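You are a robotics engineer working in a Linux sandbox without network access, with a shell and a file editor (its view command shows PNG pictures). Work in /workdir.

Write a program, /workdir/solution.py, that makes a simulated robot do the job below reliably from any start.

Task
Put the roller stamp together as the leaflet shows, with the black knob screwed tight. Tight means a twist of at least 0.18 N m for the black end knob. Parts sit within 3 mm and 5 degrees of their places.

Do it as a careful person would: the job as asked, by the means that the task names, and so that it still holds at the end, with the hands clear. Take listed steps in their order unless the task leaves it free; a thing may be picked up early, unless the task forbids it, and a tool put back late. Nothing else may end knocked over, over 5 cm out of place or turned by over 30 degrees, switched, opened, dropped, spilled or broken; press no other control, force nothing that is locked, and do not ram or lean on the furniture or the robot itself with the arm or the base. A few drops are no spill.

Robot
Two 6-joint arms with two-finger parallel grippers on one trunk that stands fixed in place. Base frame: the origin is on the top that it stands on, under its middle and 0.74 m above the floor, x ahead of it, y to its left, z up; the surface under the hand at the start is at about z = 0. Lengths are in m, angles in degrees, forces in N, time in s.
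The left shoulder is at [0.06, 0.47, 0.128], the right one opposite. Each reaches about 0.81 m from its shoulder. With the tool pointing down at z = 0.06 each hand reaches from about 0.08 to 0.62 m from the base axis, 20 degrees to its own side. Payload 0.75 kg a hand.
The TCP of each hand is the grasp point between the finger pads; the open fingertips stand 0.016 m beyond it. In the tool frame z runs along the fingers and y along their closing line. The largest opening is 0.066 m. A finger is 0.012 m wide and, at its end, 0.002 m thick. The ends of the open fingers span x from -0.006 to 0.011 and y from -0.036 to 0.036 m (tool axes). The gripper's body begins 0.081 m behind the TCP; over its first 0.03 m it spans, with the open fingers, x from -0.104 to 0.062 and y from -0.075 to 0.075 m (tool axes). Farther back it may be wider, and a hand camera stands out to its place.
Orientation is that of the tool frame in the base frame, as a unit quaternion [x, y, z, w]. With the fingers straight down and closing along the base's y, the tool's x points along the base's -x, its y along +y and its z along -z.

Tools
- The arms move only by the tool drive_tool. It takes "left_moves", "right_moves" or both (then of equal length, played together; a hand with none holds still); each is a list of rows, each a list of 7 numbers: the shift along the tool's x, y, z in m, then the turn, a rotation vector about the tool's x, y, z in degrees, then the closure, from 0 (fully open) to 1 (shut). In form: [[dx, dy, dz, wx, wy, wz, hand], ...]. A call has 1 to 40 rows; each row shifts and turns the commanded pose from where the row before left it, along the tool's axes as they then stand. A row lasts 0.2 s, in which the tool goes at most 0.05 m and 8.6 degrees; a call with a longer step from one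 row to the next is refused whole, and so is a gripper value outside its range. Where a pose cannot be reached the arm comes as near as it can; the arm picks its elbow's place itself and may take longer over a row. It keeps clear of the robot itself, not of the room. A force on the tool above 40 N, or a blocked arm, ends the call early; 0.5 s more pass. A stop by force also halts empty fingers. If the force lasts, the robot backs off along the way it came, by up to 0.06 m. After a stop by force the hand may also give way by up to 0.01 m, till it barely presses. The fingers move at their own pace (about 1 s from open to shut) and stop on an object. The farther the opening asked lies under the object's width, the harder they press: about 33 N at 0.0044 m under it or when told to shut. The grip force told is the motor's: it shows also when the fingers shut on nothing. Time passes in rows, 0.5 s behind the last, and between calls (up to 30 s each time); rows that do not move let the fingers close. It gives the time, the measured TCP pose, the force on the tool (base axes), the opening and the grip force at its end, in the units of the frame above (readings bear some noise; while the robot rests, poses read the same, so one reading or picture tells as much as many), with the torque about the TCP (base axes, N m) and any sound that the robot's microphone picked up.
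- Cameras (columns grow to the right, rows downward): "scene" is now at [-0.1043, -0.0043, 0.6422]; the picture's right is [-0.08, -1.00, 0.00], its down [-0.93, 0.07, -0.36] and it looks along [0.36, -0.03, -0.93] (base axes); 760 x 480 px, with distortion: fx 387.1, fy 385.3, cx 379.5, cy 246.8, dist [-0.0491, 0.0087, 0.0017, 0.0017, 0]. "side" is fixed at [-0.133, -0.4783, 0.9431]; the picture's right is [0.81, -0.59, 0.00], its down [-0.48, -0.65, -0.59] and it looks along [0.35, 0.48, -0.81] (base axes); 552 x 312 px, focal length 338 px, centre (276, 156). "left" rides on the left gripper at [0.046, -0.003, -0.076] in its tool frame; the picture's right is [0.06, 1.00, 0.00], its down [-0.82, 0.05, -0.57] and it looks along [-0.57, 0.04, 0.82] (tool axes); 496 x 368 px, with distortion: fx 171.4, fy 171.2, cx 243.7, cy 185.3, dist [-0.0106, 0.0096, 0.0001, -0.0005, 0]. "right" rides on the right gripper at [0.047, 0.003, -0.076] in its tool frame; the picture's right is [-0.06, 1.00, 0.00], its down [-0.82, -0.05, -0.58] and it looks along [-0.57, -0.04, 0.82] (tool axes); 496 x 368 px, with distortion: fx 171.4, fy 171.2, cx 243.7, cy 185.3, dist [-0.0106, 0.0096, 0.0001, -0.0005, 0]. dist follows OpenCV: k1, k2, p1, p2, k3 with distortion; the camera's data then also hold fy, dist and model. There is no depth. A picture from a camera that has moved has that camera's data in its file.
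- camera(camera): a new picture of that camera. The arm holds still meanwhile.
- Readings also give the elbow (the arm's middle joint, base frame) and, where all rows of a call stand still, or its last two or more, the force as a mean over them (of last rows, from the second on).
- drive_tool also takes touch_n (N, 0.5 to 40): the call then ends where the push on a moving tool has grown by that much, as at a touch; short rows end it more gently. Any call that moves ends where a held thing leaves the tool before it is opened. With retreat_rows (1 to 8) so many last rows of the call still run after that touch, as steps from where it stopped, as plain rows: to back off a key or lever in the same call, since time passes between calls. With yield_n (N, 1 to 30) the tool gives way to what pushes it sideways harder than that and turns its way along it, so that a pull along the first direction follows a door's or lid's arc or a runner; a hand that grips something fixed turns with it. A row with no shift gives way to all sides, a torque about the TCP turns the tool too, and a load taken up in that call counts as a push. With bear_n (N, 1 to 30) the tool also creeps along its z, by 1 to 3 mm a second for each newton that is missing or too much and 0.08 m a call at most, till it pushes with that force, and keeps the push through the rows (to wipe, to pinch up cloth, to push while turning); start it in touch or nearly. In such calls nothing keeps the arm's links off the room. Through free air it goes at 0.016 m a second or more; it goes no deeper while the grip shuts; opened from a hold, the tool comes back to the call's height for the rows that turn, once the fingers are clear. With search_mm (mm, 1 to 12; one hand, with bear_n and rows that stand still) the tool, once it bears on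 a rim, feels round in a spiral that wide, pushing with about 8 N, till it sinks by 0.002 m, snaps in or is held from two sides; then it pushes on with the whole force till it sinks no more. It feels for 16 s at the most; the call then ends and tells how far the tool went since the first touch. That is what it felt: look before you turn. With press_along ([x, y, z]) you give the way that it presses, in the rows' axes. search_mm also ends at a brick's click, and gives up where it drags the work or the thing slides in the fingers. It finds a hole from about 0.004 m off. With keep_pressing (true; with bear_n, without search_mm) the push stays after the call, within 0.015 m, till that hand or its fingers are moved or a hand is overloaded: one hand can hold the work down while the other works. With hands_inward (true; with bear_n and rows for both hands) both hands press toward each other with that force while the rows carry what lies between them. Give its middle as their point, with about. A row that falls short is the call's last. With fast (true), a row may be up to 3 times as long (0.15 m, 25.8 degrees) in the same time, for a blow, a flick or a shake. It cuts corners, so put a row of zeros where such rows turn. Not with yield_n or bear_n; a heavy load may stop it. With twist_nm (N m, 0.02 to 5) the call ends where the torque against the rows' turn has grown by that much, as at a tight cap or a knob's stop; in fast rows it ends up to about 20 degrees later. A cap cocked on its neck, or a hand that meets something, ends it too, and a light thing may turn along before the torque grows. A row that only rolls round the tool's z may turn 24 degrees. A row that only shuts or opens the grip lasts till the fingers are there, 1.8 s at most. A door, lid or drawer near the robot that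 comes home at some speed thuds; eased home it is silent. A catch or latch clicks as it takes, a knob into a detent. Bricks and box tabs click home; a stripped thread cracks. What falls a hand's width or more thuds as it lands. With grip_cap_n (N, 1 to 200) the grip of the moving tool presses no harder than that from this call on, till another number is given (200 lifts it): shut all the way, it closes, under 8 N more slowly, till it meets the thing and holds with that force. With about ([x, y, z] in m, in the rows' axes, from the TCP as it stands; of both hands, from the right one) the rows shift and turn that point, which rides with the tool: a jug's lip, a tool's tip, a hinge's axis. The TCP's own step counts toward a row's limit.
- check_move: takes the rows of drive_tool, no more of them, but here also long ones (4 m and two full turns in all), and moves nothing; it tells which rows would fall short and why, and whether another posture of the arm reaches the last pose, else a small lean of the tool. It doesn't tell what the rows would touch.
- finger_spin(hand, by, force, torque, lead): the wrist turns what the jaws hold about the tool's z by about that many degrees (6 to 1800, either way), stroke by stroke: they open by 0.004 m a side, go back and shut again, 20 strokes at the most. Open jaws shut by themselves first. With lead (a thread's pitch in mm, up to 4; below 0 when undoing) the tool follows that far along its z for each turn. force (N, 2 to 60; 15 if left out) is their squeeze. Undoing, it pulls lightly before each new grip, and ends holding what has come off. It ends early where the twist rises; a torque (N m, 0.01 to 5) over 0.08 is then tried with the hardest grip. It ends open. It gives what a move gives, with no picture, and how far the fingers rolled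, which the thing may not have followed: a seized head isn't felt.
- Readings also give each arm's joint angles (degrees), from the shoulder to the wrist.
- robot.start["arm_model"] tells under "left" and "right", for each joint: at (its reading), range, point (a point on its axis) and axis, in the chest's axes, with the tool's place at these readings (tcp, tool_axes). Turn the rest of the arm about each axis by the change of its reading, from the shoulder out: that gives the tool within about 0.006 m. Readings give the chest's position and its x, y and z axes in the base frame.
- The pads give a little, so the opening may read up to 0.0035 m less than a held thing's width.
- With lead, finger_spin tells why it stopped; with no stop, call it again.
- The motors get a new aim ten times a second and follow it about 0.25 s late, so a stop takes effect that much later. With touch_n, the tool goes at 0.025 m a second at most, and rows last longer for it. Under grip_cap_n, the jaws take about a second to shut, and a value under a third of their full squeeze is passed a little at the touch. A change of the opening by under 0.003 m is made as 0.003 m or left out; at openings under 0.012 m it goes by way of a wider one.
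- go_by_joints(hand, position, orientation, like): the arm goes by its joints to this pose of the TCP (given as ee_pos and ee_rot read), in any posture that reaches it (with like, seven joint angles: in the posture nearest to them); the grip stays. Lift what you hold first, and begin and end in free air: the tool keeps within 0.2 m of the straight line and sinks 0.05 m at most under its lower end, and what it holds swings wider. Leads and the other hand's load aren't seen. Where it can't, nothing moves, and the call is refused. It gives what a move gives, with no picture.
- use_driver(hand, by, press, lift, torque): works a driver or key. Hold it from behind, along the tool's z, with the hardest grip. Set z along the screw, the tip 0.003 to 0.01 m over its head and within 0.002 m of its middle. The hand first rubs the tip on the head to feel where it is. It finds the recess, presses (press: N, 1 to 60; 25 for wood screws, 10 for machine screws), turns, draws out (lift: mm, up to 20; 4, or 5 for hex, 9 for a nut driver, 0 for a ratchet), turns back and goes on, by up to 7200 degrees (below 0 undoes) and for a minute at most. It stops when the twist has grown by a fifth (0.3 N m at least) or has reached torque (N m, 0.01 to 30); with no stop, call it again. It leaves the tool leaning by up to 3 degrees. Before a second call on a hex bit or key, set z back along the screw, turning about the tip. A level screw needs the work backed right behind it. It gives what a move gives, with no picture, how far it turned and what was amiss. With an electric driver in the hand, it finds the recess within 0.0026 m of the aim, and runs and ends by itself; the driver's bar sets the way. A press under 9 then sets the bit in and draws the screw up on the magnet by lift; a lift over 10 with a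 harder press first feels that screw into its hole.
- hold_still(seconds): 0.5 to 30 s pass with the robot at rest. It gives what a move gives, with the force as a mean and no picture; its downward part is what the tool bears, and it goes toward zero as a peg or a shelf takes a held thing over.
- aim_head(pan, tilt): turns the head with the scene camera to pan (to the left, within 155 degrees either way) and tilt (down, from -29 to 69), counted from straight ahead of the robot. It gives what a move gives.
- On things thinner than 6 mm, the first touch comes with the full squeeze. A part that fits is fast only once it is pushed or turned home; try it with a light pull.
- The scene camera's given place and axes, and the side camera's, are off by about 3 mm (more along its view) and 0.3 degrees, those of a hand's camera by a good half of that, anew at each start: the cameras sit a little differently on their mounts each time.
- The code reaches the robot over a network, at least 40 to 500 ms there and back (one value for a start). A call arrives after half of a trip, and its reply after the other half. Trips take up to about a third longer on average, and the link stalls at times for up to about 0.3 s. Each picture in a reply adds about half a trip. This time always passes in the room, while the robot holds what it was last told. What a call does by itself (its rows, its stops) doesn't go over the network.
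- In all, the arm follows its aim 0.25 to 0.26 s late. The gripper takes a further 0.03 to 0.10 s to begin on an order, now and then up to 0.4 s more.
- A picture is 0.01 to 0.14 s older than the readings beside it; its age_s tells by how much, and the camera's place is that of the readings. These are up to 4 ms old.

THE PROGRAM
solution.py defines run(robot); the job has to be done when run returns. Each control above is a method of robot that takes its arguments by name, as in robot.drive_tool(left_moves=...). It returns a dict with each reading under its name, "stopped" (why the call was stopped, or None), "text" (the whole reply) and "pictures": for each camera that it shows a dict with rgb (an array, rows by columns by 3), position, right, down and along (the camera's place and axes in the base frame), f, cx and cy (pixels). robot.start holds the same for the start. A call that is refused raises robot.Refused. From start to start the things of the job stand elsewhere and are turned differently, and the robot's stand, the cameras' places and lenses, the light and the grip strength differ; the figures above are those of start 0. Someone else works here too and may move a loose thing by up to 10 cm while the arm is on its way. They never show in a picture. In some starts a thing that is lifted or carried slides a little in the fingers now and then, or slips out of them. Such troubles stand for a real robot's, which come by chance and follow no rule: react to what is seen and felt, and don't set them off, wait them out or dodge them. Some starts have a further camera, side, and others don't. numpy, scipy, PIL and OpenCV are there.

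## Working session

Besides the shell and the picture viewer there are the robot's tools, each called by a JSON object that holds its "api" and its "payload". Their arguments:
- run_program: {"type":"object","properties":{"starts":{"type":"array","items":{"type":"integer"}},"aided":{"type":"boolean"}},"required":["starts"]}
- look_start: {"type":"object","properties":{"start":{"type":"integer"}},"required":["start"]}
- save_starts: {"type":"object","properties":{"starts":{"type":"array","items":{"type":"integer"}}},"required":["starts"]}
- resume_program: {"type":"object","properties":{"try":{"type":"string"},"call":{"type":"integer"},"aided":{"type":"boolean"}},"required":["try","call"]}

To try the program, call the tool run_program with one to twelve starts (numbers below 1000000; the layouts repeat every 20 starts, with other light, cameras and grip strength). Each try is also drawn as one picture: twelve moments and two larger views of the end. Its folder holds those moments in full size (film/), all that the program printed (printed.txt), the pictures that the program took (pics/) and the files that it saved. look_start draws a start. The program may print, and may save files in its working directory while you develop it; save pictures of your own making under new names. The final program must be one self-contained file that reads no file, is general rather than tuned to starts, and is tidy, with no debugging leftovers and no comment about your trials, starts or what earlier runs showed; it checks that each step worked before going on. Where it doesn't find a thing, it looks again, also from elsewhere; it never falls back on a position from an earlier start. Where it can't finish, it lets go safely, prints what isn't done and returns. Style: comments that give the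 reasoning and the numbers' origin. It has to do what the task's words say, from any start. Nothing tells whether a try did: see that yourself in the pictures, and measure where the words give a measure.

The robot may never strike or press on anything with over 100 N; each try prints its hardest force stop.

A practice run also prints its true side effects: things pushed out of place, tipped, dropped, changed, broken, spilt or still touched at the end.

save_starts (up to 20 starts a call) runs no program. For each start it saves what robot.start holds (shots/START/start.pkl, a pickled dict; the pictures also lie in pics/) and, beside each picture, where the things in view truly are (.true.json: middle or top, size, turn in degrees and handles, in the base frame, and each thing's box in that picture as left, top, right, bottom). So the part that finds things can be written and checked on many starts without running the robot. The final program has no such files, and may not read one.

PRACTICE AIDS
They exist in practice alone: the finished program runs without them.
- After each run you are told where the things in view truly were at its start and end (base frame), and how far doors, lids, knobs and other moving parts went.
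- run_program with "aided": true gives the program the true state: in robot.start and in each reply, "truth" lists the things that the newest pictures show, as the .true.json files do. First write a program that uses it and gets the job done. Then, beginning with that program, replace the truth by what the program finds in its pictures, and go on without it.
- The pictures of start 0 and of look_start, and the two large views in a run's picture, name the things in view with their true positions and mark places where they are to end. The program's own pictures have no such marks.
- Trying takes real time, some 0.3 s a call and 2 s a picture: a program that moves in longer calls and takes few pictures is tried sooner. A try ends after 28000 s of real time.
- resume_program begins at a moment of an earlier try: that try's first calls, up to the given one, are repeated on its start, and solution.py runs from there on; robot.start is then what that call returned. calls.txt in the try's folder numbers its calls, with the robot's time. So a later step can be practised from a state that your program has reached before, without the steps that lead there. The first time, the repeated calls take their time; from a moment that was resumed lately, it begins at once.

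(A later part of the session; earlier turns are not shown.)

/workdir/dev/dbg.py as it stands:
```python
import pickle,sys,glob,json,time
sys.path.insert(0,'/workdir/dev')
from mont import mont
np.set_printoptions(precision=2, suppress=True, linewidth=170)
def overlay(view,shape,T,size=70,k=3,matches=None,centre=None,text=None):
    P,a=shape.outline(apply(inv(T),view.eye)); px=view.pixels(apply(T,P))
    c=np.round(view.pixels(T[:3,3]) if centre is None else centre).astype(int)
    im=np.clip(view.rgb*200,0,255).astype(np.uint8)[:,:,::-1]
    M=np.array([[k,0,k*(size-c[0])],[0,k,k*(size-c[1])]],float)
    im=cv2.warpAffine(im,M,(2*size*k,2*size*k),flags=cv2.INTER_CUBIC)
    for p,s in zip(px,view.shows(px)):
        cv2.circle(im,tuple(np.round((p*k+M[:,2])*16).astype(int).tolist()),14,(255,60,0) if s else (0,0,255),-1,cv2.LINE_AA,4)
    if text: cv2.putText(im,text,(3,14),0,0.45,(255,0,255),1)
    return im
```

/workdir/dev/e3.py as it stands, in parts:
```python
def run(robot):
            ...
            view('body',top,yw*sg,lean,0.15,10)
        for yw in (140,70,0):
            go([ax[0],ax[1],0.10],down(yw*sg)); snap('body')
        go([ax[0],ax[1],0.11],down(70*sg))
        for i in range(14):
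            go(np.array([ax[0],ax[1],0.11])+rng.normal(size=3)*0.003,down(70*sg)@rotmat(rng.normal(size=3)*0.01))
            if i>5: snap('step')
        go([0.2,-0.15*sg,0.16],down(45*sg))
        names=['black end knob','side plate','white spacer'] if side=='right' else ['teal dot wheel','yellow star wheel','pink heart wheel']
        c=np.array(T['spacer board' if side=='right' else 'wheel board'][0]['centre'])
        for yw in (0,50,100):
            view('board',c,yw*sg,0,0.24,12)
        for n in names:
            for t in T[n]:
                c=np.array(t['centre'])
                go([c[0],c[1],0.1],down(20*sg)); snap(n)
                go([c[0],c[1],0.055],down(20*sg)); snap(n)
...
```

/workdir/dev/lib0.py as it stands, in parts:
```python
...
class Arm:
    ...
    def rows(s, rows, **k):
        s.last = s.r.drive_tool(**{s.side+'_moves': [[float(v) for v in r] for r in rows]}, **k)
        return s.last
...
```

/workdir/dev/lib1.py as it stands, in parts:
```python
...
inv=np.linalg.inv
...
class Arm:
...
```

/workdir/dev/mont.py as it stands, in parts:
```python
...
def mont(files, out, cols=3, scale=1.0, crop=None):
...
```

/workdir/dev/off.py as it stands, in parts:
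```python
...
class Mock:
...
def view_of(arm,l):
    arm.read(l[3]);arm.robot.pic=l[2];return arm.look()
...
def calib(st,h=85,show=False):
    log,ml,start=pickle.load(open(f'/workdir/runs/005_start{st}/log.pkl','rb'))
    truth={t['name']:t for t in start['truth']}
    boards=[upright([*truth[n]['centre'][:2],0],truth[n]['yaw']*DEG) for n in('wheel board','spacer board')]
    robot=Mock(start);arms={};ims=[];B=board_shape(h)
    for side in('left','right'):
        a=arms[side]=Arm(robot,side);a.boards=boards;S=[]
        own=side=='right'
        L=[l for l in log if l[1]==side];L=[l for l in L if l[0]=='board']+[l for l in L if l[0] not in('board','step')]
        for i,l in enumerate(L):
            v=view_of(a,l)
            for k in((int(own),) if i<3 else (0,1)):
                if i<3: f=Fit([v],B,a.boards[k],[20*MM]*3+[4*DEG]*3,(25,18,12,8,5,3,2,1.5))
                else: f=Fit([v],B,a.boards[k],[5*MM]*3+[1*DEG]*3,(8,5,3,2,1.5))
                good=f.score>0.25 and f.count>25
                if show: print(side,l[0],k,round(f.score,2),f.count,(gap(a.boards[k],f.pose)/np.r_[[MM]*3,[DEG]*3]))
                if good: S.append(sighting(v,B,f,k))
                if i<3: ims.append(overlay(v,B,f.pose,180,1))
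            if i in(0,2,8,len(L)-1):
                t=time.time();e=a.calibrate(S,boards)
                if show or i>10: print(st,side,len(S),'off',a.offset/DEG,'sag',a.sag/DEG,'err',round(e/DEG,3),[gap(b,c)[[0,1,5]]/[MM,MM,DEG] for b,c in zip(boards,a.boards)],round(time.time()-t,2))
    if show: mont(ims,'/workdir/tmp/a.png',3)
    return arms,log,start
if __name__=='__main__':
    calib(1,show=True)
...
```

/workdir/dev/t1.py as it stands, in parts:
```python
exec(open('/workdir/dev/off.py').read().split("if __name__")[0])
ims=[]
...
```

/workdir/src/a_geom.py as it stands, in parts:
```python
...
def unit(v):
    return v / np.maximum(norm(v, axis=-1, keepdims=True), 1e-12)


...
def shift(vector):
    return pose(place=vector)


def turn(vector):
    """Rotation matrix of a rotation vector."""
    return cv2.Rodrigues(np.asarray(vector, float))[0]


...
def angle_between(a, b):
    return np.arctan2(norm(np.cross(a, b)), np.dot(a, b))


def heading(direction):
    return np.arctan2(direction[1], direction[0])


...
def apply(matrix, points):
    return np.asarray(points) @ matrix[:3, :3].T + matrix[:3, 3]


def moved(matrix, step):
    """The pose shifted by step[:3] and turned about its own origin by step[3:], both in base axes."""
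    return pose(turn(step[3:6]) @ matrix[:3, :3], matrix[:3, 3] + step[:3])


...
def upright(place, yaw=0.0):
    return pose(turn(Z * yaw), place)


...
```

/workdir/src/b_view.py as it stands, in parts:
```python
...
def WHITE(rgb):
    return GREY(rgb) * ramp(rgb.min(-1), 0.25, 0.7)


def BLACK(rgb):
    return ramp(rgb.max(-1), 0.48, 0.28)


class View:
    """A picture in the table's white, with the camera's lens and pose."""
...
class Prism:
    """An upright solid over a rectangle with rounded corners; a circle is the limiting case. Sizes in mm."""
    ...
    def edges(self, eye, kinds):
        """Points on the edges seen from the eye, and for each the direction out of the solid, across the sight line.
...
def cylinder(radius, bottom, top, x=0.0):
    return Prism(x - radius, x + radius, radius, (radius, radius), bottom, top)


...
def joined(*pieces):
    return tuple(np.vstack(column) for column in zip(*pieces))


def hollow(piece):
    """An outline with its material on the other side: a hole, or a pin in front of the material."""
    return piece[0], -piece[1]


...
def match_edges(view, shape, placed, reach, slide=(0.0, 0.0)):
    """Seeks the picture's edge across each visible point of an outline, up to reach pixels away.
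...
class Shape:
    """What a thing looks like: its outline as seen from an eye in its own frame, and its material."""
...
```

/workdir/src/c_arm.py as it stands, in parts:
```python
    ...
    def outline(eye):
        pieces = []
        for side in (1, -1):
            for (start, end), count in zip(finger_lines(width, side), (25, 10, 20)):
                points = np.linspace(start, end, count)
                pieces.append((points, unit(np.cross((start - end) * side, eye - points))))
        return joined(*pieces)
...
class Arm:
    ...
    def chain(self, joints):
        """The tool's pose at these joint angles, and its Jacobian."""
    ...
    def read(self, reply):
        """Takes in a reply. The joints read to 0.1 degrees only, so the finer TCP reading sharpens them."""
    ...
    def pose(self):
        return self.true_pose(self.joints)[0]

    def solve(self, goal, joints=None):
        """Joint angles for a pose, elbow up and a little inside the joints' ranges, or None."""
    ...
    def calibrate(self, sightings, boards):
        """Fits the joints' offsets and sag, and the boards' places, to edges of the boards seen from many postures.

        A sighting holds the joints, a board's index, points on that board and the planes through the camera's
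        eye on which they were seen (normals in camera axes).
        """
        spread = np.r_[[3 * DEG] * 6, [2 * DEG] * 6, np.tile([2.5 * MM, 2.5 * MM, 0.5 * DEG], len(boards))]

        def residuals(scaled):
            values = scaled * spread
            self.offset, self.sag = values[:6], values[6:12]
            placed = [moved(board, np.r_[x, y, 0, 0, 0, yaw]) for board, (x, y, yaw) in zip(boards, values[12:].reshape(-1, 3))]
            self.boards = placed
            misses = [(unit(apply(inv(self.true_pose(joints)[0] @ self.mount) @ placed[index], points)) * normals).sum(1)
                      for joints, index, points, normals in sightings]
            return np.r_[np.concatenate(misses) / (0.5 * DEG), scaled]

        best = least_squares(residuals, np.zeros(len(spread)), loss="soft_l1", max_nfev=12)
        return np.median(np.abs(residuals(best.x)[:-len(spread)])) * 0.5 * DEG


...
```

View /workdir/tmp/a.png

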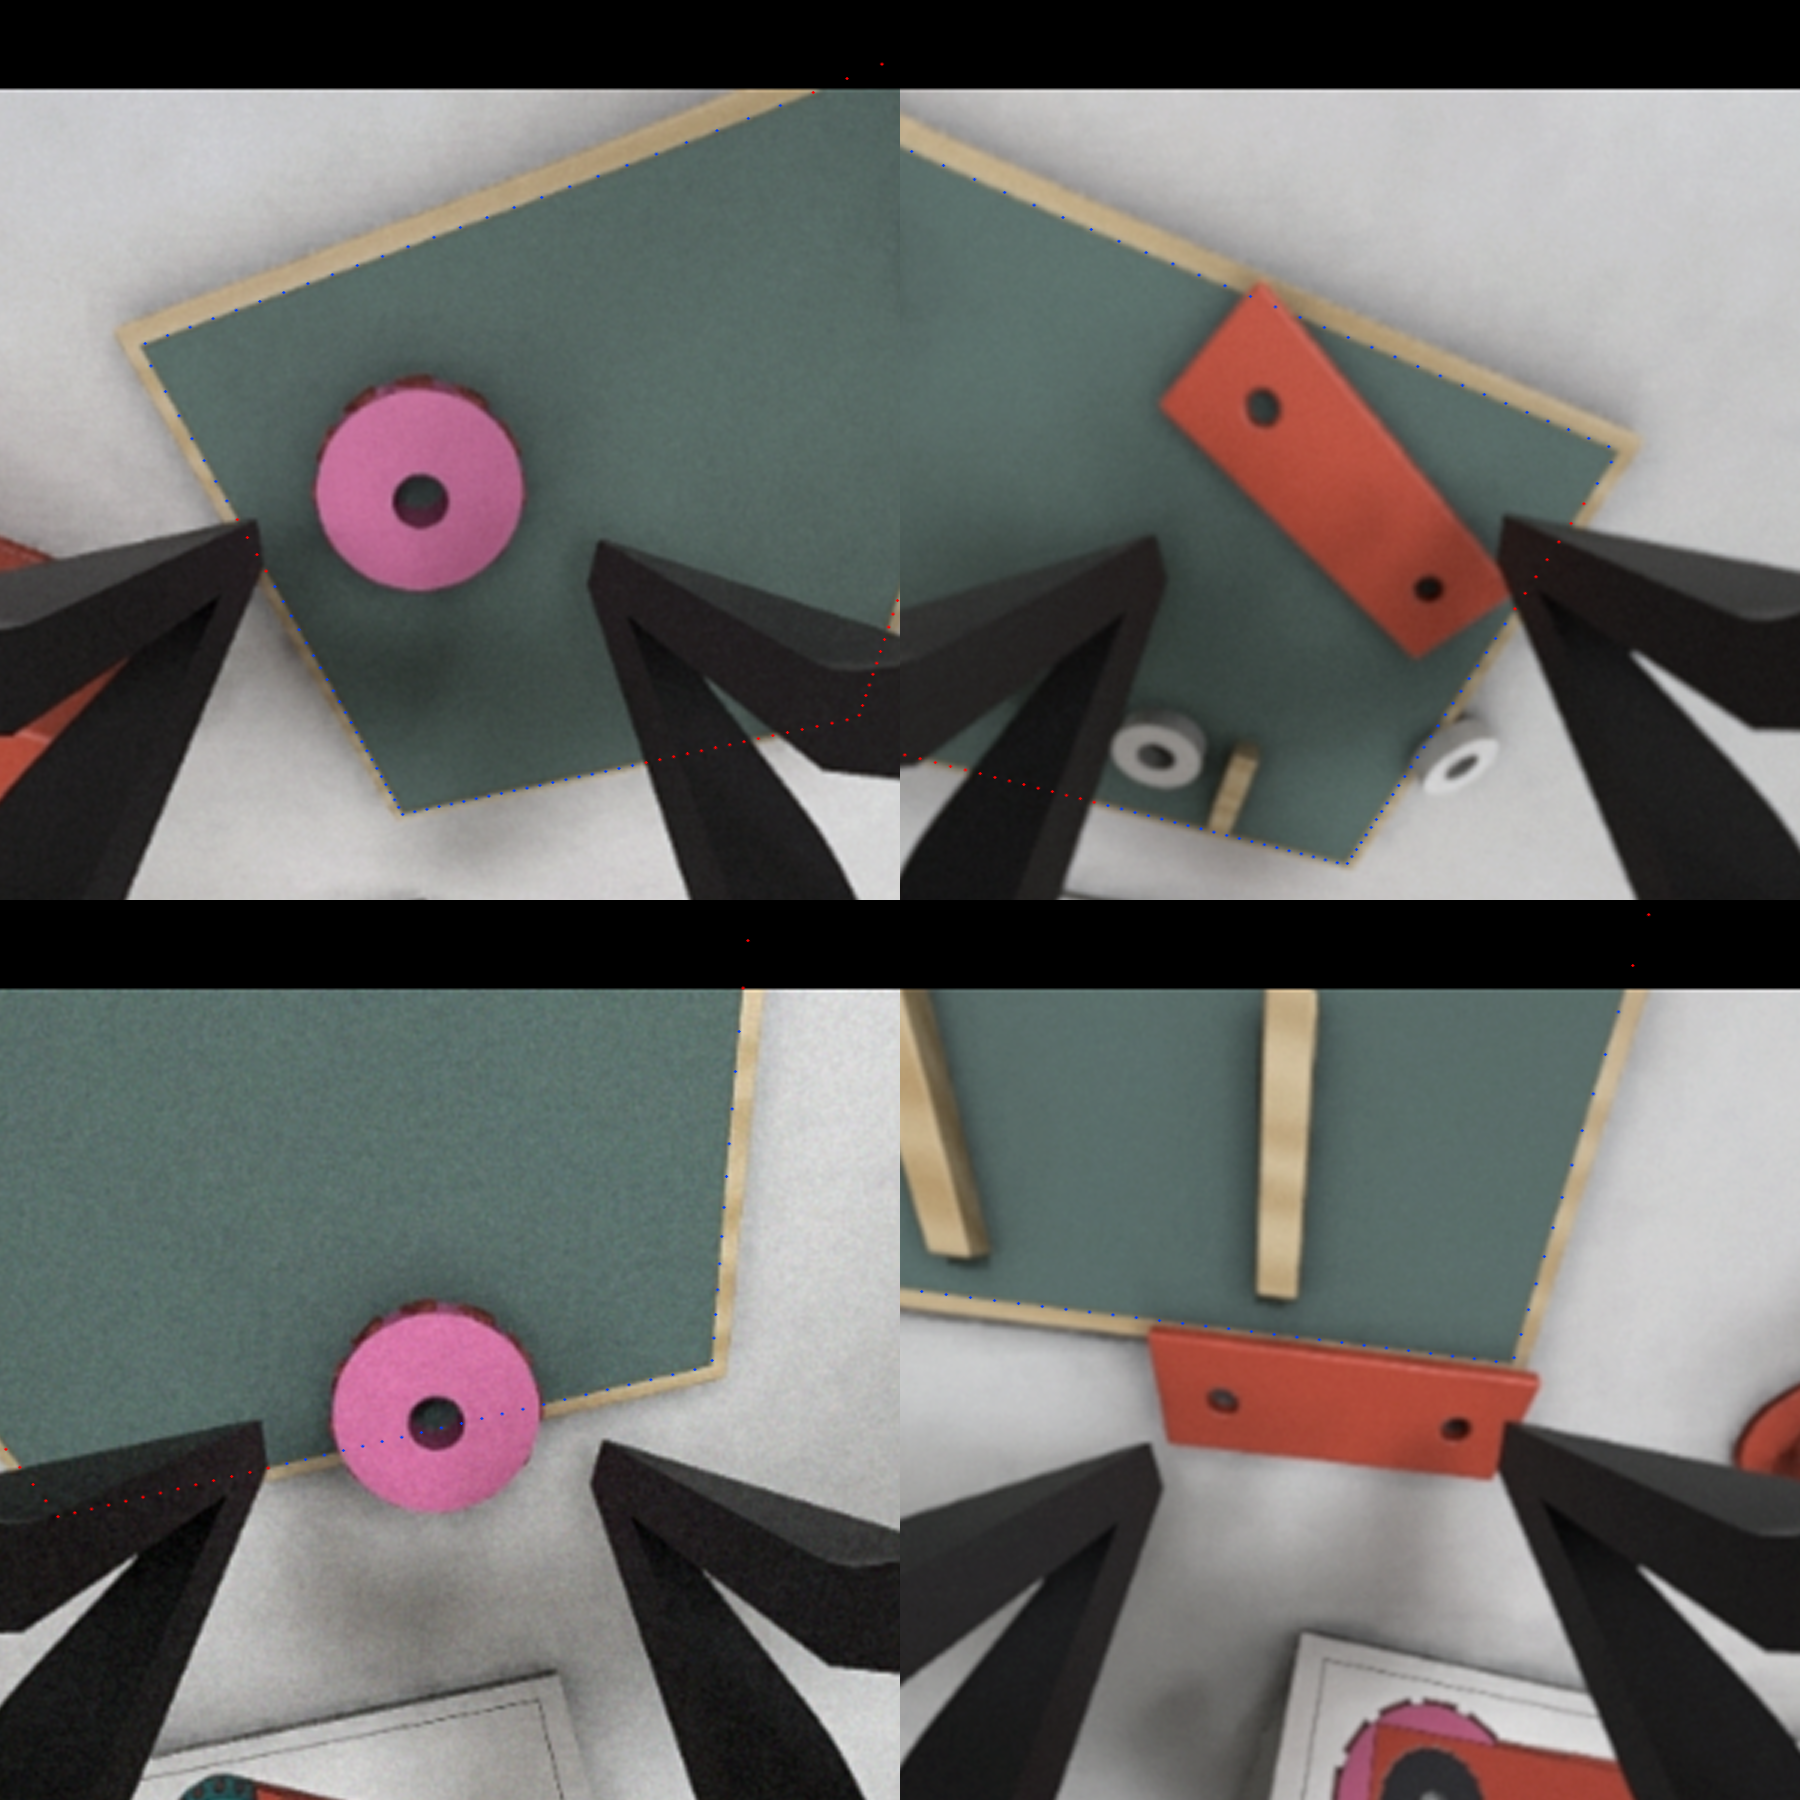

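```bash
cd /workdir; cat > dev/t2.py <<'E'
src=open('/workdir/dev/off.py').read().split("if __name__")[0].replace("    if show: mont","        a.S=S;a.L=L\n    if show: mont").replace("0.25 and","0.18 and")
exec(src)
import os
if not os.path.exists('tmp/S.pkl'):
    D=[]
    for st in(1,6,8,9):
        arms,log,start=calib(st,86)
        ml=pickle.load(open(f'/workdir/runs/005_start{st}/log.pkl','rb'))[1]
        for side,a in arms.items():
            lags=[min(ml[side],key=lambda m:norm(m['q']-s[0]))['lag1'] for s in a.S]
            D.append((st,side,start,a.mount,a.S,lags))
    pickle.dump(D,open('tmp/S.pkl','wb'))
D=pickle.load(open('tmp/S.pkl','rb'))
opts=dict(h=1,z=1,mount=6,base=3,back=6,gain=6,lens=1,board=6,off=6,sag=6)
sig=dict(h=0.02,z=2*MM,mount=np.r_[[1*MM]*3,[0.2*DEG]*3],base=3*MM,back=0.3*DEG,gain=0.01,lens=0.01,board=np.tile([.5*MM,.5*MM,.4*DEG],2),off=3*DEG,sag=2*DEG)
for use in (['off','sag'],['off','sag','h'],['off','sag','h','z'],['off','sag','h','mount'],['off','sag','h','back'],['off','sag','h','gain'],['off','sag','h','lens'],['off','h']):
  print(use)
  for st,side,start,mount,S,lags in D:
    a=Arm(Mock(start),side);truth={t['name']:t for t in start['truth']}
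    boards=[upright([*truth[n]['centre'][:2],0],truth[n]['yaw']*DEG) for n in('wheel board','spacer board')]
    keys=use+['board'];Jz=[a.chain(s[0])[1][2] for s in S]
    def unpack(x):
        p={k:np.zeros(n) for k,n in opts.items()};o=0
        for k in keys: p[k]=x[o:o+opts[k]]*sig[k];o+=opts[k]
        return p
    def res(x):
        p=unpack(x);R=[]
        B=[moved(b,np.r_[u,v,p['z'][0],0,0,w]) for b,(u,v,w) in zip(boards,p['board'].reshape(2,3))]
        for (q,k,P,n),lag,jz in zip(S,lags,Jz):
            T=shift(p['base'])@a.chain(q+p['off']+p['sag']*jz+p['back']*np.sign(lag)+p['gain']*(q-a.zero))[0]@moved(mount,p['mount'])
            R.append((unit(apply(inv(T)@B[k],P*[1+p['h'][0],1+p['h'][0],1])*[1,1,1+p['lens'][0]])*n).sum(1))
        return np.r_[np.concatenate(R)/(0.3*DEG),x]
    f=least_squares(res,np.zeros(sum(opts[k] for k in keys)),loss='soft_l1',max_nfev=10);p=unpack(f.x)
    sc=dict(h=86,z=1000,mount=np.r_[[1000]*3,[57]*3],back=57,gain=100,lens=100,sag=57,off=57,base=1000)
    print('  ',st,side[0],'%.3f'%(np.median(np.abs(f.fun[:-len(f.x)]))*0.3),*[f'{k} {p[k]*sc[k]}' for k in use[1:]])
E
time python3 dev/t2.py
```

```text
1 left 27 off [ 1.47  0.23  0.03 -4.43 -0.03 -1.54] sag [ 0.    0.52  0.68  0.78 -0.59  0.  ] err 0.067 [array([ 0.85,  1.76, -0.41]), array([ 0.09,  0.07, -0.04])] 0.9
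1 right 27 off [ 0.11  0.33 -0.02 -1.33  1.11  1.87] sag [ 0.    0.12  0.79 -0.17 -2.58 -0.  ] err 0.06 [array([-0.01, -0.22, -0.28]), array([-2.4 , -0.92,  0.13])] 1.11
6 left 32 off [ 0.55  0.17 -0.16 -1.43  0.04 -1.71] sag [ 0.    0.1  -0.41  0.83 -0.13 -0.  ] err 0.076 [array([0.07, 1.48, 0.06]), array([-1.21,  1.08,  0.21])] 1.21
6 right 32 off [-0.24  0.21 -0.19 -0.16  1.24  2.5 ] sag [-0.    0.18 -0.04  0.36 -0.92  0.  ] err 0.072 [array([-0.29,  0.62, -0.32]), array([-2.75, -0.94, -0.14])] 1.22
8 left 26 off [ 1.02  0.49 -0.62 -1.65 -1.28 -2.83] sag [-0.    0.23  0.16 -0.2  -1.19 -0.  ] err 0.045 [array([ 5.12, -0.82, -0.61]), array([ 1.5 , -0.95, -0.52])] 1.1
8 right 33 off [ 0.89  0.31 -0.09 -3.24  1.13  3.44] sag [-0.   -0.18  0.61 -0.41 -1.24  0.  ] err 0.045 [array([-1.61, -2.05, -0.24]), array([-2.37, -3.05, -0.28])] 1.38
9 left 25 off [ 0.21  1.03 -0.51 -1.7   1.57  1.3 ] sag [-0.    0.9   0.58  0.36 -2.01 -0.  ] err 0.073 [array([-2.2 ,  0.58,  0.52]), array([-0.53,  0.27,  0.04])] 1.15
9 right 28 off [ 0.5   0.28 -0.15 -1.18 -0.14  0.65] sag [ 0.   -0.05  0.61  0.07 -1.    0.  ] err 0.08 [array([0.11, 1.75, 0.15]), array([ 1.11, -0.7 ,  0.02])] 0.85
['off', 'sag']
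   1 l 0.065 sag [ 0.    0.52  0.77  0.9  -0.73 -0.  ]
   1 r 0.081 sag [ 0.    0.34 -0.36  0.22 -1.03 -0.  ]
   6 l 0.074 sag [-0.    0.18 -0.44  0.9  -0.24 -0.  ]
   6 r 0.069 sag [-0.    0.2   0.08  0.4  -1.34  0.  ]
   8 l 0.070 sag [-0.   -0.31  0.68 -0.37  0.1  -0.  ]
   8 r 0.059 sag [-0.    0.71  0.01 -0.12 -1.49  0.  ]
   9 l 0.075 sag [ 0.    1.14  0.34  0.42 -2.08  0.  ]
   9 r 0.079 sag [ 0.   -0.2   0.91  0.03 -1.38  0.  ]
['off', 'sag', 'h']
   1 l 0.065 sag [ 0.    0.52  0.79  0.89 -0.77  0.  ] h [0.02]
   1 r 0.080 sag [-0.    0.38 -0.37  0.47 -1.03  0.  ] h [-0.16]
   6 l 0.055 sag [-0.    0.1  -0.85  1.28  1.21 -0.  ] h [-0.39]
   6 r 0.055 sag [ 0.    0.12 -0.17  0.58 -0.47  0.  ] h [-0.21]
   8 l 0.073 sag [-0.   -0.3   0.7  -0.27  0.09 -0.  ] h [-0.07]
   8 r 0.059 sag [ 0.    0.68  0.07 -0.17 -1.53  0.  ] h [0.05]
   9 l 0.072 sag [ 0.    0.99  0.7   0.41 -2.54  0.  ] h [-0.01]
   9 r 0.077 sag [-0.   -0.27  0.7   0.34 -0.82  0.  ] h [-0.14]
['off', 'sag', 'h', 'z']
   1 l 0.064 sag [-0.    0.63  0.71  0.94 -0.71  0.  ] h [0.03] z [-0.37]
   1 r 0.080 sag [-0.    0.39 -0.37  0.47 -1.02 -0.  ] h [-0.16] z [-0.06]
   6 l 0.056 sag [-0.    0.3  -0.99  1.41  1.23 -0.  ] h [-0.34] z [-0.65]
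   6 r 0.056 sag [-0.    0.4  -0.39  0.7  -0.21  0.  ] h [-0.19] z [-0.86]
   8 l 0.073 sag [ 0.   -0.3   0.7  -0.27  0.09 -0.  ] h [-0.07] z [0.04]
   8 r 0.056 sag [-0.    1.07 -0.29  0.23 -1.25  0.  ] h [0.12] z [-1.71]
   9 l 0.071 sag [-0.    0.85  0.81  0.3  -2.62  0.  ] h [-0.04] z [0.45]
   9 r 0.076 sag [-0.   -0.09  0.45  0.68 -0.55  0.  ] h [-0.11] z [-0.67]
['off', 'sag', 'h', 'mount']
   1 l 0.056 sag [ 0.    0.66  0.44  0.94 -0.63  0.  ] h [-0.08] mount [ 0.03 -0.08  0.04 -0.09 -0.16  0.01]
   1 r 0.078 sag [-0.    0.41 -0.37  0.55 -1.06  0.  ] h [-0.17] mount [-0.05 -0.21 -0.06 -0.02 -0.03  0.01]
   6 l 0.054 sag [-0.    0.14 -0.43  1.6   0.04 -0.  ] h [-0.23] mount [-0.2   0.09 -0.3   0.09  0.18  0.  ]
   6 r 0.066 sag [ 0.    0.24 -0.66  1.11  0.24  0.  ] h [-0.19] mount [-0.4   0.24 -0.51 -0.03  0.14  0.  ]
   8 l 0.075 sag [-0.   -0.33  0.87 -0.51  0.06 -0.  ] h [-0.01] mount [ 0.19 -0.68 -0.02 -0.01  0.04  0.03]
   8 r 0.056 sag [-0.    0.85 -0.11  0.26 -1.18  0.  ] h [0.07] mount [-0.16  0.24 -0.87  0.01  0.01  0.01]
   9 l 0.064 sag [-0.    1.05  0.4  -0.55 -2.27  0.  ] h [-0.1] mount [-0.16  0.33  0.27  0.15 -0.07 -0.01]
   9 r 0.066 sag [0.   0.06 0.2  0.74 0.18 0.  ] h [-0.17] mount [ 0.1  -0.05 -0.79 -0.13 -0.05  0.  ]
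['off', 'sag', 'h', 'back']
   1 l 0.057 sag [-0.    0.48  0.46  1.11 -0.32 -0.  ] h [0.05] back [0.02 0.03 0.05 0.01 0.02 0.03]
   1 r 0.077 sag [ 0.    0.29 -0.53 -0.35 -0.77  0.  ] h [-0.18] back [-0.06  0.03  0.03  0.02 -0.01  0.14]
   6 l 0.053 sag [ 0.    0.34 -0.9   1.07  0.78  0.  ] h [-0.39] back [-0.04 -0.02  0.01 -0.01  0.01  0.07]
   6 r 0.050 sag [ 0.    0.22 -0.16  0.54 -0.73 -0.  ] h [-0.18] back [ 0.   -0.01  0.    0.02 -0.03  0.15]
   8 l 0.077 sag [-0.   -0.31  0.79  0.16 -0.17 -0.  ] h [-0.06] back [ 0.02 -0.01 -0.01 -0.    0.02 -0.03]
   8 r 0.056 sag [ 0.    0.68  0.27 -0.43 -1.62  0.  ] h [0.01] back [-0.03 -0.03 -0.02 -0.05  0.   -0.06]
   9 l 0.060 sag [-0.    0.92  0.25  0.48 -1.82 -0.  ] h [0.08] back [-0.01  0.    0.04  0.    0.06  0.08]
   9 r 0.070 sag [-0.   -0.04  0.53  0.02 -0.31  0.  ] h [-0.13] back [-0.01 -0.03 -0.03  0.01 -0.05  0.07]
['off', 'sag', 'h', 'gain']
   1 l 0.061 sag [-0.   -0.72  0.97  0.61  0.35  0.  ] h [0.03] gain [-0.39 -0.41  0.29  0.11  0.1   0.03]
   1 r 0.074 sag [-0.    0.1  -0.08  0.31 -0.38 -0.  ] h [-0.16] gain [ 0.11 -0.12 -0.    0.22 -0.36 -0.  ]
   6 l 0.056 sag [-0.    0.02 -1.12  1.38  2.09  0.  ] h [-0.52] gain [-0.59 -0.21 -0.01 -0.16  0.01  0.1 ]
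   6 r 0.059 sag [ 0.   -0.57 -0.41  0.82  1.29 -0.  ] h [-0.11] gain [-0.2  -0.09  0.24  0.03 -0.02  0.19]
   8 l 0.066 sag [-0.    0.1   0.11 -0.42 -0.1  -0.  ] h [-0.06] gain [-0.54  0.45  0.17 -0.24  0.12 -0.03]
   8 r 0.054 sag [ 0.   -0.1   0.11 -0.09  0.24  0.  ] h [0.06] gain [-0.6  -0.33  0.08 -0.17 -0.33 -0.16]
   9 l 0.067 sag [-0.    0.23  0.27  0.21 -1.1  -0.  ] h [0.14] gain [-0.09 -0.07  0.3   0.15  0.18  0.2 ]
   9 r 0.070 sag [ 0.    0.94  0.03  0.12 -0.41  0.  ] h [-0.27] gain [-0.08  0.28 -0.31 -0.23 -0.41  0.14]
['off', 'sag', 'h', 'lens']
   1 l 0.064 sag [-0.    0.44  0.33  0.49 -0.73 -0.  ] h [-0.06] lens [-0.42]
   1 r 0.076 sag [ 0.    0.32 -0.43  0.41 -1.03  0.  ] h [-0.19] lens [-0.1]
   6 l 0.055 sag [ 0.    0.21 -0.56  1.58  0.96 -0.  ] h [-0.35] lens [0.24]
   6 r 0.056 sag [-0.    0.15 -0.11  0.67 -0.48 -0.  ] h [-0.21] lens [0.07]
   8 l 0.074 sag [-0.   -0.05  1.06  0.01  0.08  0.  ] h [0.04] lens [0.42]
   8 r 0.058 sag [-0.    0.61 -0.05 -0.28 -1.54  0.  ] h [0.03] lens [-0.15]
   9 l 0.069 sag [ 0.    0.74  0.25 -0.55 -2.32  0.  ] h [-0.12] lens [-0.48]
   9 r 0.078 sag [-0.   -0.26  0.72  0.36 -0.83  0.  ] h [-0.13] lens [0.01]
['off', 'h']
   1 l 0.066 h [-0.01]
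   1 r 0.079 h [-0.11]
   6 l 0.058 h [-0.37]
   6 r 0.056 h [-0.21]
   8 l 0.086 h [-0.08]
   8 r 0.078 h [0.11]
   9 l 0.077 h [0.05]
   9 r 0.079 h [-0.14]
real	1m4.973s
user	1m53.637s
sys	0m0.155s
```

```bash
cd /workdir; sed -i 's/spread = np.r_\[\[3 \* DEG\] \* 6, \[2 \* DEG\] \* 6,/spread = np.r_[[1 * DEG] * 3, [3 * DEG] * 3, [0.7 * DEG] * 6,/; s/np.concatenate(misses) \/ (0.5 \* DEG)/np.concatenate(misses) \/ (0.3 * DEG)/; s/\[:-len(spread)\])) \* 0.5 \* DEG/[:-len(spread)])) * 0.3 * DEG/' src/c_arm.py
sed -i 's/h=85/h=86/g; s/f.score>0.25/f.score>0.18/' dev/off.py
cat > dev/t3.py <<'E'
exec(open('/workdir/dev/off.py').read().split("if __name__")[0])
out=[]
for st in(1,6,8,9):
    arms,log,start=calib(st)
    out.append((st,start['truth'],[(l[0],l[1],view_of(arms[l[1]],l).__dict__) for l in log],{s:a.boards for s,a in arms.items()}))
pickle.dump(out,open('tmp/views.pkl','wb'))
E
python3 dev/t3.py
cat > dev/t4.py <<'E'
exec(open('/workdir/dev/off.py').read().split("if __name__")[0])
def mk(d):
    v=View.__new__(View);v.__dict__=d;return v
DATA=[(st,tr,[(t,s,mk(d)) for t,s,d in vs],B) for st,tr,vs,B in pickle.load(open('tmp/views.pkl','rb'))]
def disc(g,mat,h):
    a,b=cylinder(g[0],-h/2,h/2),cylinder(g[1],-h/2,h/2)
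    return Shape(lambda e:joined(a.edges(e,TOP),hollow(b.edges(e,TOP))),mat)
def plate(g):
    a=Prism(-g[0],g[0],g[1],(0.5,0.5),-2.5,2.5);b=cylinder(g[2],-2.5,2.5,g[3]);c=cylinder(g[4],-2.5,2.5,g[5])
    return Shape(lambda e:joined(a.edges(e,TOP),hollow(b.edges(e,TOP)),hollow(c.edges(e,TOP))),RED)
def refine(insts,shape,g,its=5,gs=None):
    """insts: list of [views,pose,arg]"""
    g=np.array(g,float)
    for it in range(its):
        H=np.eye(len(g))*1e-2;b=np.zeros(len(g))
        for I in insts:
            V,T,arg,prior,spread=I;S=shape(g,arg)
            f=Fit(V,S,prior,spread,(3,2,1.5) ,start=T);I[1]=f.pose;rows=[]
            for i,v in enumerate(V):
                P,a,way,off,s=match_edges(v,S,f.pose,1.5,f.extras[i,:2])
                if not len(P): continue
                Pl=apply(inv(f.pose),P);al=a@f.pose[:3,:3];Jg=[]
                for j in range(len(g)):
                    d=np.zeros(len(g));d[j]=0.02
                    Q,b2=shape(g+d,arg).outline(apply(inv(f.pose),v.eye))
                    k=np.argmin(norm(Q[None]-Pl[:,None],axis=2),1)
                    x=((Q[k]-Pl)*(b2[k]+unit(al))/2).sum(1)*norm(al,axis=1)/0.02
                    Jg.append(np.where(np.abs(x)<1.5*norm(al,axis=1)*MM,x,0))
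                own=np.zeros((len(P),len(V),2));own[:,i]=way
                w=np.sqrt(s/(1+(off/0.4)**2)**2)/0.5
                rows.append(np.c_[np.array(Jg).T,a,np.cross(P-f.pose[:3,3],a),own.reshape(len(P),-1),off]*w[:,None])
            A=np.vstack(rows);st_=np.r_[1/np.array(spread),np.tile([1/0.5]*2,len(V))];st_[-2:]=1e3
            Pm=np.c_[np.zeros((len(st_),len(g))),np.diag(st_),-st_*np.r_[gap(prior,f.pose),f.extras[:,:2].ravel()]]
            A=np.vstack([A,Pm]);N=A[:,:-1].T@A[:,:-1];r=A[:,:-1].T@A[:,-1];n=len(g)
            K=N[:n,n:]@inv(N[n:,n:]);H+=N[:n,:n]-K@N[n:,:n];b+=r[:n]-K@r[n:]
        g=g+np.linalg.solve(H,b)
        print(g,'+-',np.sqrt(np.diag(inv(H))))
    return g
def multi(V,S,c,yaws=(0,)):
    best=[]
    for yw in yaws:
        for tl in [np.zeros(3)]+[np.array([np.cos(a),np.sin(a),0])*22*DEG for a in np.arange(6)*60*DEG]:
            best.append(Fit(V,S,upright(c,yw),[8*MM]*3+[25*DEG,25*DEG,10*DEG],start=pose(turn(tl)@turn(Z*yw),c)))
    return max(best,key=lambda f:f.score)
if __name__=='__main__':
  ims=[]
  for kind in('wheel','spacer','plate'):
    insts=[]
    for st,tr,vs,B in DATA:
        seen={}
        for t in tr:
            if not t['name'].endswith(kind): continue
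            k=seen[t['name']]=seen.get(t['name'],-1)+1
            V=[v for tag,s,v in vs if tag==t['name']][3*k:3*k+3]
            mat=dict(teal=TEAL,yellow=YELLOW,pink=PINK,white=WHITE,side=RED)[t['name'].split()[0]]
            shape,g={'wheel':(lambda g,m:disc(g,m,12),[21.5,5.8]),'spacer':(lambda g,m:disc(g,m,8),[14,5.8]),'plate':(lambda g,m:plate(g),[44,16,3.3,25,3,-32])}[kind]
            f=multi(V,shape(g,mat),np.array(t['centre']),t['yaw']*DEG+np.array([0,np.pi] if kind=='plate' else [0]))
            print(st,t['name'],'%.2f'%f.score,(f.pose[:3,3]-t['centre'])/MM,'tilt %.1f'%(angle_between(f.pose[:3,2],Z)/DEG),t['tilt'],'yaw',round(heading(f.pose[:3,0])/DEG),t['yaw'],f.extras[:2,:2].ravel())
            insts.append([V,f.pose,mat,f.pose,[8*MM]*3+[25*DEG]*3])
    g=refine(insts,shape,g)
    ims+=[overlay(I[0][-1],shape(g,I[2]),I[1],70,2) for I in insts]
  mont(ims,'tmp/a.png',6)
E
time python3 dev/t4.py
```

```text
1 left 26 off [ 1.45  0.2   0.   -4.44 -0.03 -1.53] sag [-0.    0.46  0.54  0.56 -0.23 -0.  ] err 0.067 [array([ 0.96,  1.89, -0.41]), array([ 0.35,  0.34, -0.07])] 1.06
1 right 27 off [ 0.12  0.29 -0.04 -1.34  1.1   1.88] sag [-0.    0.08  0.61 -0.18 -2.06  0.  ] err 0.058 [array([-0.07, -0.32, -0.34]), array([-2.47, -1.02,  0.13])] 1.35
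6 left 32 off [ 0.54  0.12 -0.1  -1.43  0.04 -1.7 ] sag [-0.    0.04 -0.31  0.65 -0.11 -0.  ] err 0.072 [array([0.06, 1.67, 0.07]), array([-1.1 ,  1.16,  0.25])] 1.19
6 right 32 off [-0.22  0.16 -0.15 -0.15  1.23  2.5 ] sag [ 0.    0.11 -0.05  0.21 -0.53  0.  ] err 0.07 [array([-0.52,  0.61, -0.47]), array([-3.01, -1.01, -0.13])] 1.31
8 left 26 off [ 0.97  0.52 -0.68 -1.66 -1.29 -2.84] sag [-0.    0.26  0.02 -0.08 -0.93  0.  ] err 0.046 [array([ 5.44, -0.76, -0.59]), array([ 2.03, -0.93, -0.55])] 1.18
8 right 33 off [ 0.88  0.23 -0.05 -3.24  1.1   3.47] sag [-0.   -0.25  0.48 -0.22 -0.78  0.  ] err 0.046 [array([-1.45, -2.41, -0.32]), array([-2.49, -3.34, -0.31])] 1.64
9 left 25 off [ 0.23  0.89 -0.47 -1.71  1.55  1.34] sag [ 0.    0.77  0.32  0.32 -1.11  0.  ] err 0.072 [array([-2.4 ,  0.92,  0.55]), array([-0.66,  0.57,  0.08])] 1.14
9 right 28 off [ 0.49  0.31 -0.22 -1.2  -0.15  0.65] sag [-0.    0.03  0.34  0.05 -0.51  0.  ] err 0.08 [array([0.33, 1.85, 0.2 ]), array([ 1.23, -0.7 ,  0.01])] 1.03
1 teal dot wheel 0.41 [0.66 2.58 5.22] tilt 17.3 20 yaw -65 -66.0 [-0.79 -0.77 -0.84 -1.17]
1 yellow star wheel 0.44 [-1.94  3.07  7.6 ] tilt 1.5 0 yaw 105 105.0 [-0.1  -0.01  0.23 -0.01]
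1 pink heart wheel 0.46 [-0.15  2.41  5.55] tilt 8.7 0 yaw -140 -140.0 [ 0.07 -1.12  0.   -1.2 ]
6 teal dot wheel 0.40 [-0.26  1.73  4.21] tilt 20.0 23 yaw -7 -7.0 [-0.05 -0.42  0.05 -1.21]
6 yellow star wheel 0.54 [0.12 1.26 5.97] tilt 6.6 0 yaw 109 109.0 [-0.59 -0.99 -0.28 -2.38]
6 pink heart wheel 0.61 [-1.04  1.81  6.12] tilt 4.8 0 yaw -10 -10.0 [-0.47 -1.69 -0.83 -2.15]
8 teal dot wheel 0.35 [4.31 0.69 5.99] tilt 2.1 0 yaw -74 -74.0 [-0.11  0.16  0.05 -0.72]
8 yellow star wheel 0.42 [ 4.54 -0.77  4.96] tilt 6.8 0 yaw -100 -100.0 [-0.35 -0.73 -0.18 -1.39]
8 pink heart wheel 0.58 [ 4.35 -0.46  6.36] tilt 7.3 0 yaw 171 171.0 [ 0.16 -1.54 -0.34 -2.67]
9 teal dot wheel 0.33 [-3.12  0.4   3.35] tilt 9.0 0 yaw -15 -15.0 [ 0.73 -1.43  0.08 -0.55]
9 yellow star wheel 0.49 [-2.82  0.97  6.18] tilt 5.1 0 yaw 168 168.0 [-0.76 -0.6  -0.31 -2.14]
9 pink heart wheel 0.42 [-3.8   0.04  5.6 ] tilt 4.8 0 yaw -170 -170.0 [ 0.36 -0.56 -0.4  -0.9 ]
[22.33  6.07] +- [0.05 0.03]
[22.78  6.22] +- [0.04 0.02]
[22.84  6.25] +- [0.04 0.02]
[22.85  6.26] +- [0.04 0.02]
[22.85  6.26] +- [0.04 0.02]
1 white spacer 0.67 [-2.34 -1.49  0.98] tilt 27.5 28 yaw 64 66.0 [-0.39 -1.02 -0.08  0.29]
1 white spacer 0.78 [-1.88 -0.97  1.82] tilt 2.2 0 yaw -113 -113.0 [-0.16 -0.06  0.27 -0.69]
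6 white spacer 0.53 [-2.48 -0.85  0.63] tilt 22.1 23 yaw -119 -117.0 [-0.33  0.15 -0.2  -0.36]
6 white spacer 0.78 [-2.95 -1.29  1.67] tilt 1.8 0 yaw 85 85.0 [ 0.15 -0.06 -0.3  -0.74]
8 white spacer 0.71 [-2.61 -3.18  0.67] tilt 1.1 0 yaw 147 147.0 [-0.19 -0.44  0.03 -0.9 ]
8 white spacer 0.64 [-3.1  -2.37  0.27] tilt 25.3 27 yaw 163 165.0 [ 0.25 -0.64 -0.2  -0.55]
9 white spacer 0.77 [ 1.11 -0.6   1.09] tilt 2.0 0 yaw -45 -45.0 [ 0.07 -0.22  0.28 -0.62]
9 white spacer 0.72 [ 0.7  -0.54  1.21] tilt 2.7 0 yaw -138 -138.0 [ 0.32 -1.12 -0.14 -0.51]
[14.13  6.01] +- [0.04 0.03]
[14.14  6.08] +- [0.04 0.03]
[14.13  6.11] +- [0.04 0.03]
[14.13  6.13] +- [0.04 0.03]
[14.13  6.14] +- [0.04 0.03]
1 side plate 0.38 [-2.01 -0.81 -1.14] tilt 0.3 0 yaw -122 59.0 [-0.66 -0.56 -0.39 -0.06]
6 side plate 0.43 [-2.8  -0.87 -2.19] tilt 18.8 19 yaw -83 -83.0 [-0.95 -0.41 -0.29  0.73]
8 side plate 0.48 [-2.25 -2.69 -2.31] tilt 2.0 0 yaw -165 -165.0 [-0.26 -0.57 -0.05  0.09]
9 side plate 0.39 [ 1.13 -0.88 -0.99] tilt 10.5 10 yaw -89 -89.0 [-0.37 -0.69  0.35 -0.09]
[ 44.09  15.98   3.32  25.06   2.95 -31.59] +- [0.13 0.05 0.12 0.26 0.16 0.47]
[ 44.14  15.96   3.34  25.07   2.93 -31.28] +- [0.13 0.05 0.12 0.25 0.13 0.4 ]
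[ 44.16  15.94   3.33  25.06   2.94 -30.85] +- [0.13 0.05 0.11 0.24 0.12 0.37]
[ 44.15  15.93   3.32  25.03   3.08 -29.89] +- [0.13 0.05 0.11 0.24 0.12 0.39]
[ 44.15  15.93   3.3   25.03   3.31 -29.47] +- [0.13 0.05 0.11 0.24 0.1  0.18]
real	0m7.465s
user	0m7.307s
sys	0m0.339s
```

View /workdir/tmp/a.png

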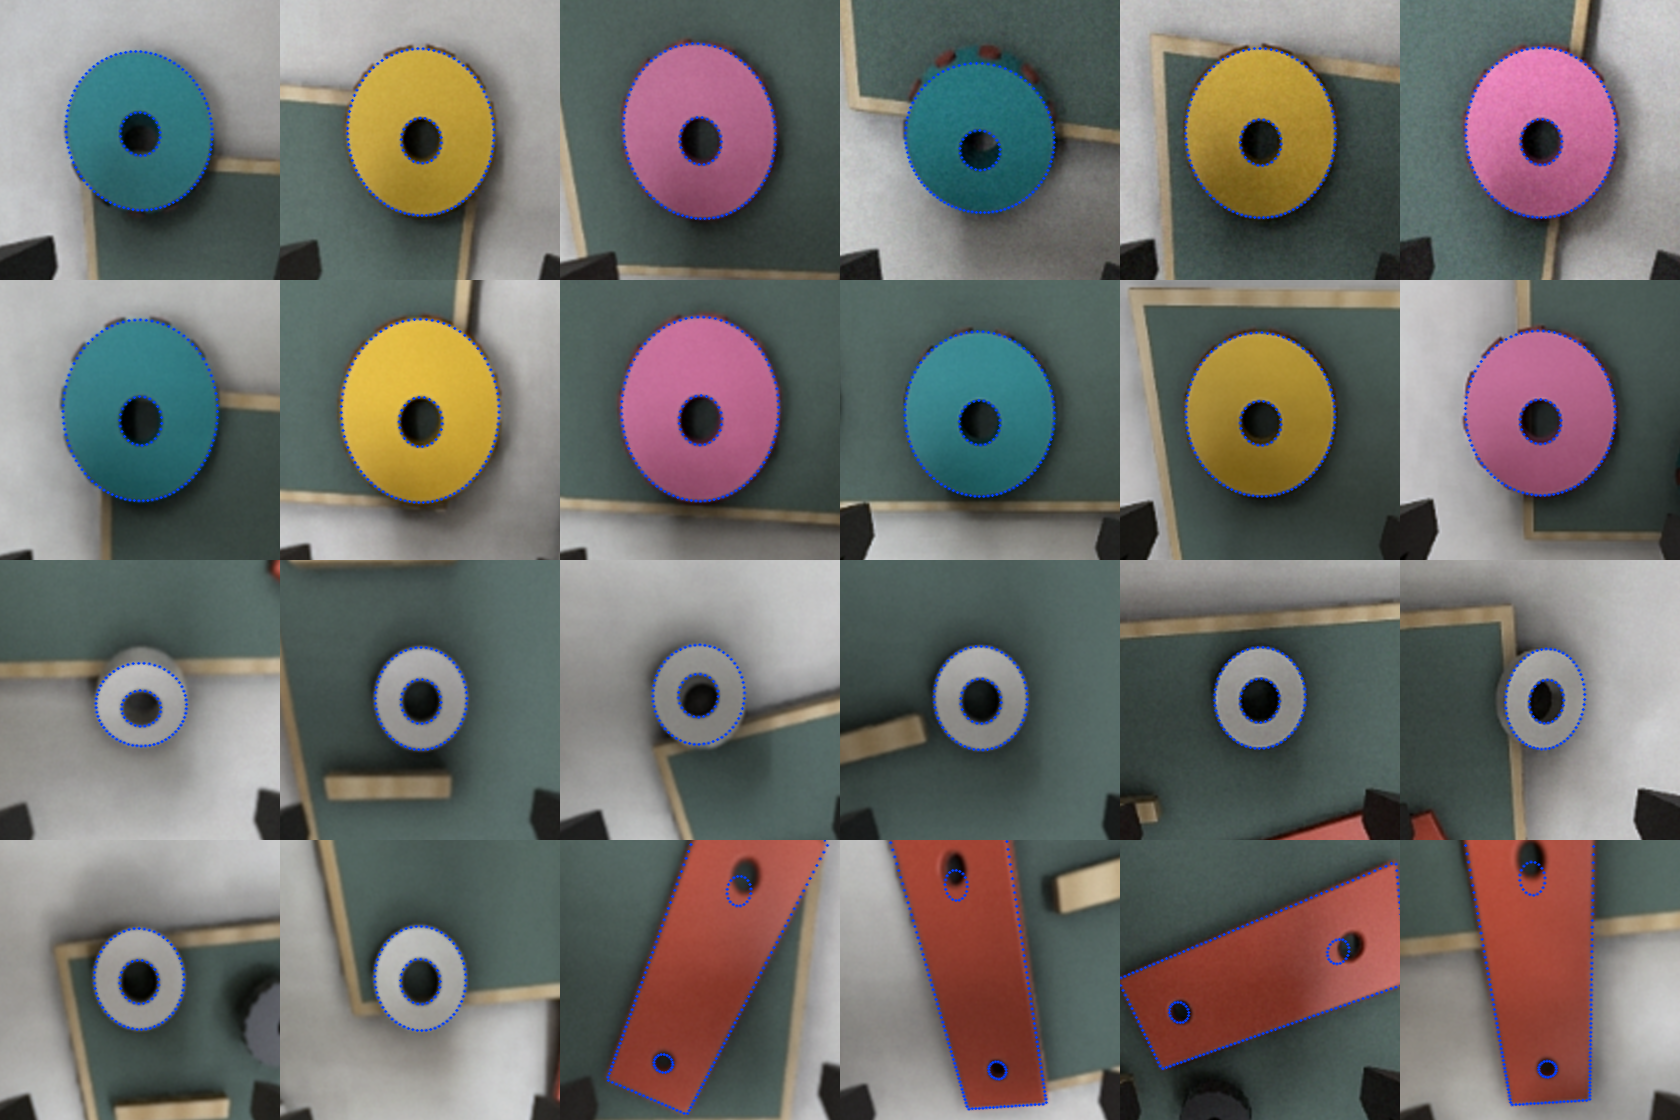

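```bash
cd /workdir; cat > dev/t5.py <<'E'
exec(open('/workdir/dev/t4.py').read().split("if __name__=='__main__':\n  ims")[0])
ims=[]
def plate(g,m=None):
    a=Prism(-g[0],g[0],g[1],(0.5,0.5),-2.5,2.5);b=cylinder(g[2],-2.5,2.5,g[3]);c=cylinder(g[4],-2.5,2.5,g[5])
    return Shape(lambda e:joined(a.edges(e,TOP),hollow(b.edges(e,TOP)),hollow(c.edges(e,TOP))),RED)
insts=[];g=[44,16,3.2,28.5,3.2,-28.5]
for st,tr,vs,B in DATA:
    t=[t for t in tr if t['name']=='side plate'][0];V=[v for tag,s,v in vs if tag==t['name']]
    f=multi(V,plate(g),np.array(t['centre']),[t['yaw']*DEG]);insts.append([V,f.pose,None,f.pose,[8*MM]*3+[25*DEG]*3])
    print(st,'%.2f'%f.score,(f.pose[:3,3]-t['centre'])/MM,'tilt %.1f'%(angle_between(f.pose[:3,2],Z)/DEG),t['tilt'])
    refine(insts[-1:],plate,g,1)
g=refine(insts,plate,g)
ims+=[overlay(v,plate(g),I[1],70,3) for I in insts for v in I[0][1:]]
mont(ims,'tmp/a.png',4)
ims=[]
for st,tr,vs,B in DATA:
    for v in [v for tag,s,v in vs if tag=='black end knob']:
        t=[t for t in tr if t['name']=='black end knob'][0]
        w=View.__new__(View);w.__dict__=dict(v.__dict__);w.rgb=v.rgb*2.5
        c=cylinder(13,-2,8)
        ims.append(overlay(w,Shape(lambda e:c.edges(e,('far',)),BLACK),upright(t['centre']),45,4))
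mont(ims,'tmp/b.png',6)
E
python3 dev/t5.py
```

```text
1 0.44 [-2.04 -0.86 -0.97] tilt 0.9 0
[ 44.24  16.06   3.43  28.77   3.48 -28.79] +- [0.28 0.11 0.12 0.24 0.19 0.35]
6 0.50 [-2.94 -0.57 -1.77] tilt 18.5 19
[ 43.71  16.05   3.42  28.28   3.27 -28.68] +- [0.27 0.16 0.12 0.24 0.12 0.26]
8 0.53 [-2.25 -2.7  -2.05] tilt 1.5 0
[ 44.05  15.88   3.76  28.53   3.63 -28.72] +- [0.23 0.09 0.34 0.52 0.22 0.3 ]
9 0.46 [ 1.11 -0.85 -0.7 ] tilt 10.6 10
[ 44.31  16.09   3.48  28.75   3.49 -28.95] +- [0.27 0.11 0.14 0.29 0.2  0.32]
[ 44.05  15.96   3.44  28.6    3.39 -28.74] +- [0.13 0.05 0.07 0.13 0.08 0.14]
[ 44.06  15.93   3.54  28.65   3.51 -28.86] +- [0.12 0.05 0.04 0.11 0.05 0.11]
[ 44.09  15.92   3.59  28.67   3.57 -28.92] +- [0.12 0.05 0.04 0.1  0.05 0.1 ]
[ 44.1   15.91   3.61  28.67   3.61 -28.94] +- [0.12 0.05 0.03 0.1  0.04 0.1 ]
[ 44.11  15.91   3.62  28.68   3.63 -28.94] +- [0.12 0.05 0.03 0.1  0.04 0.1 ]
```

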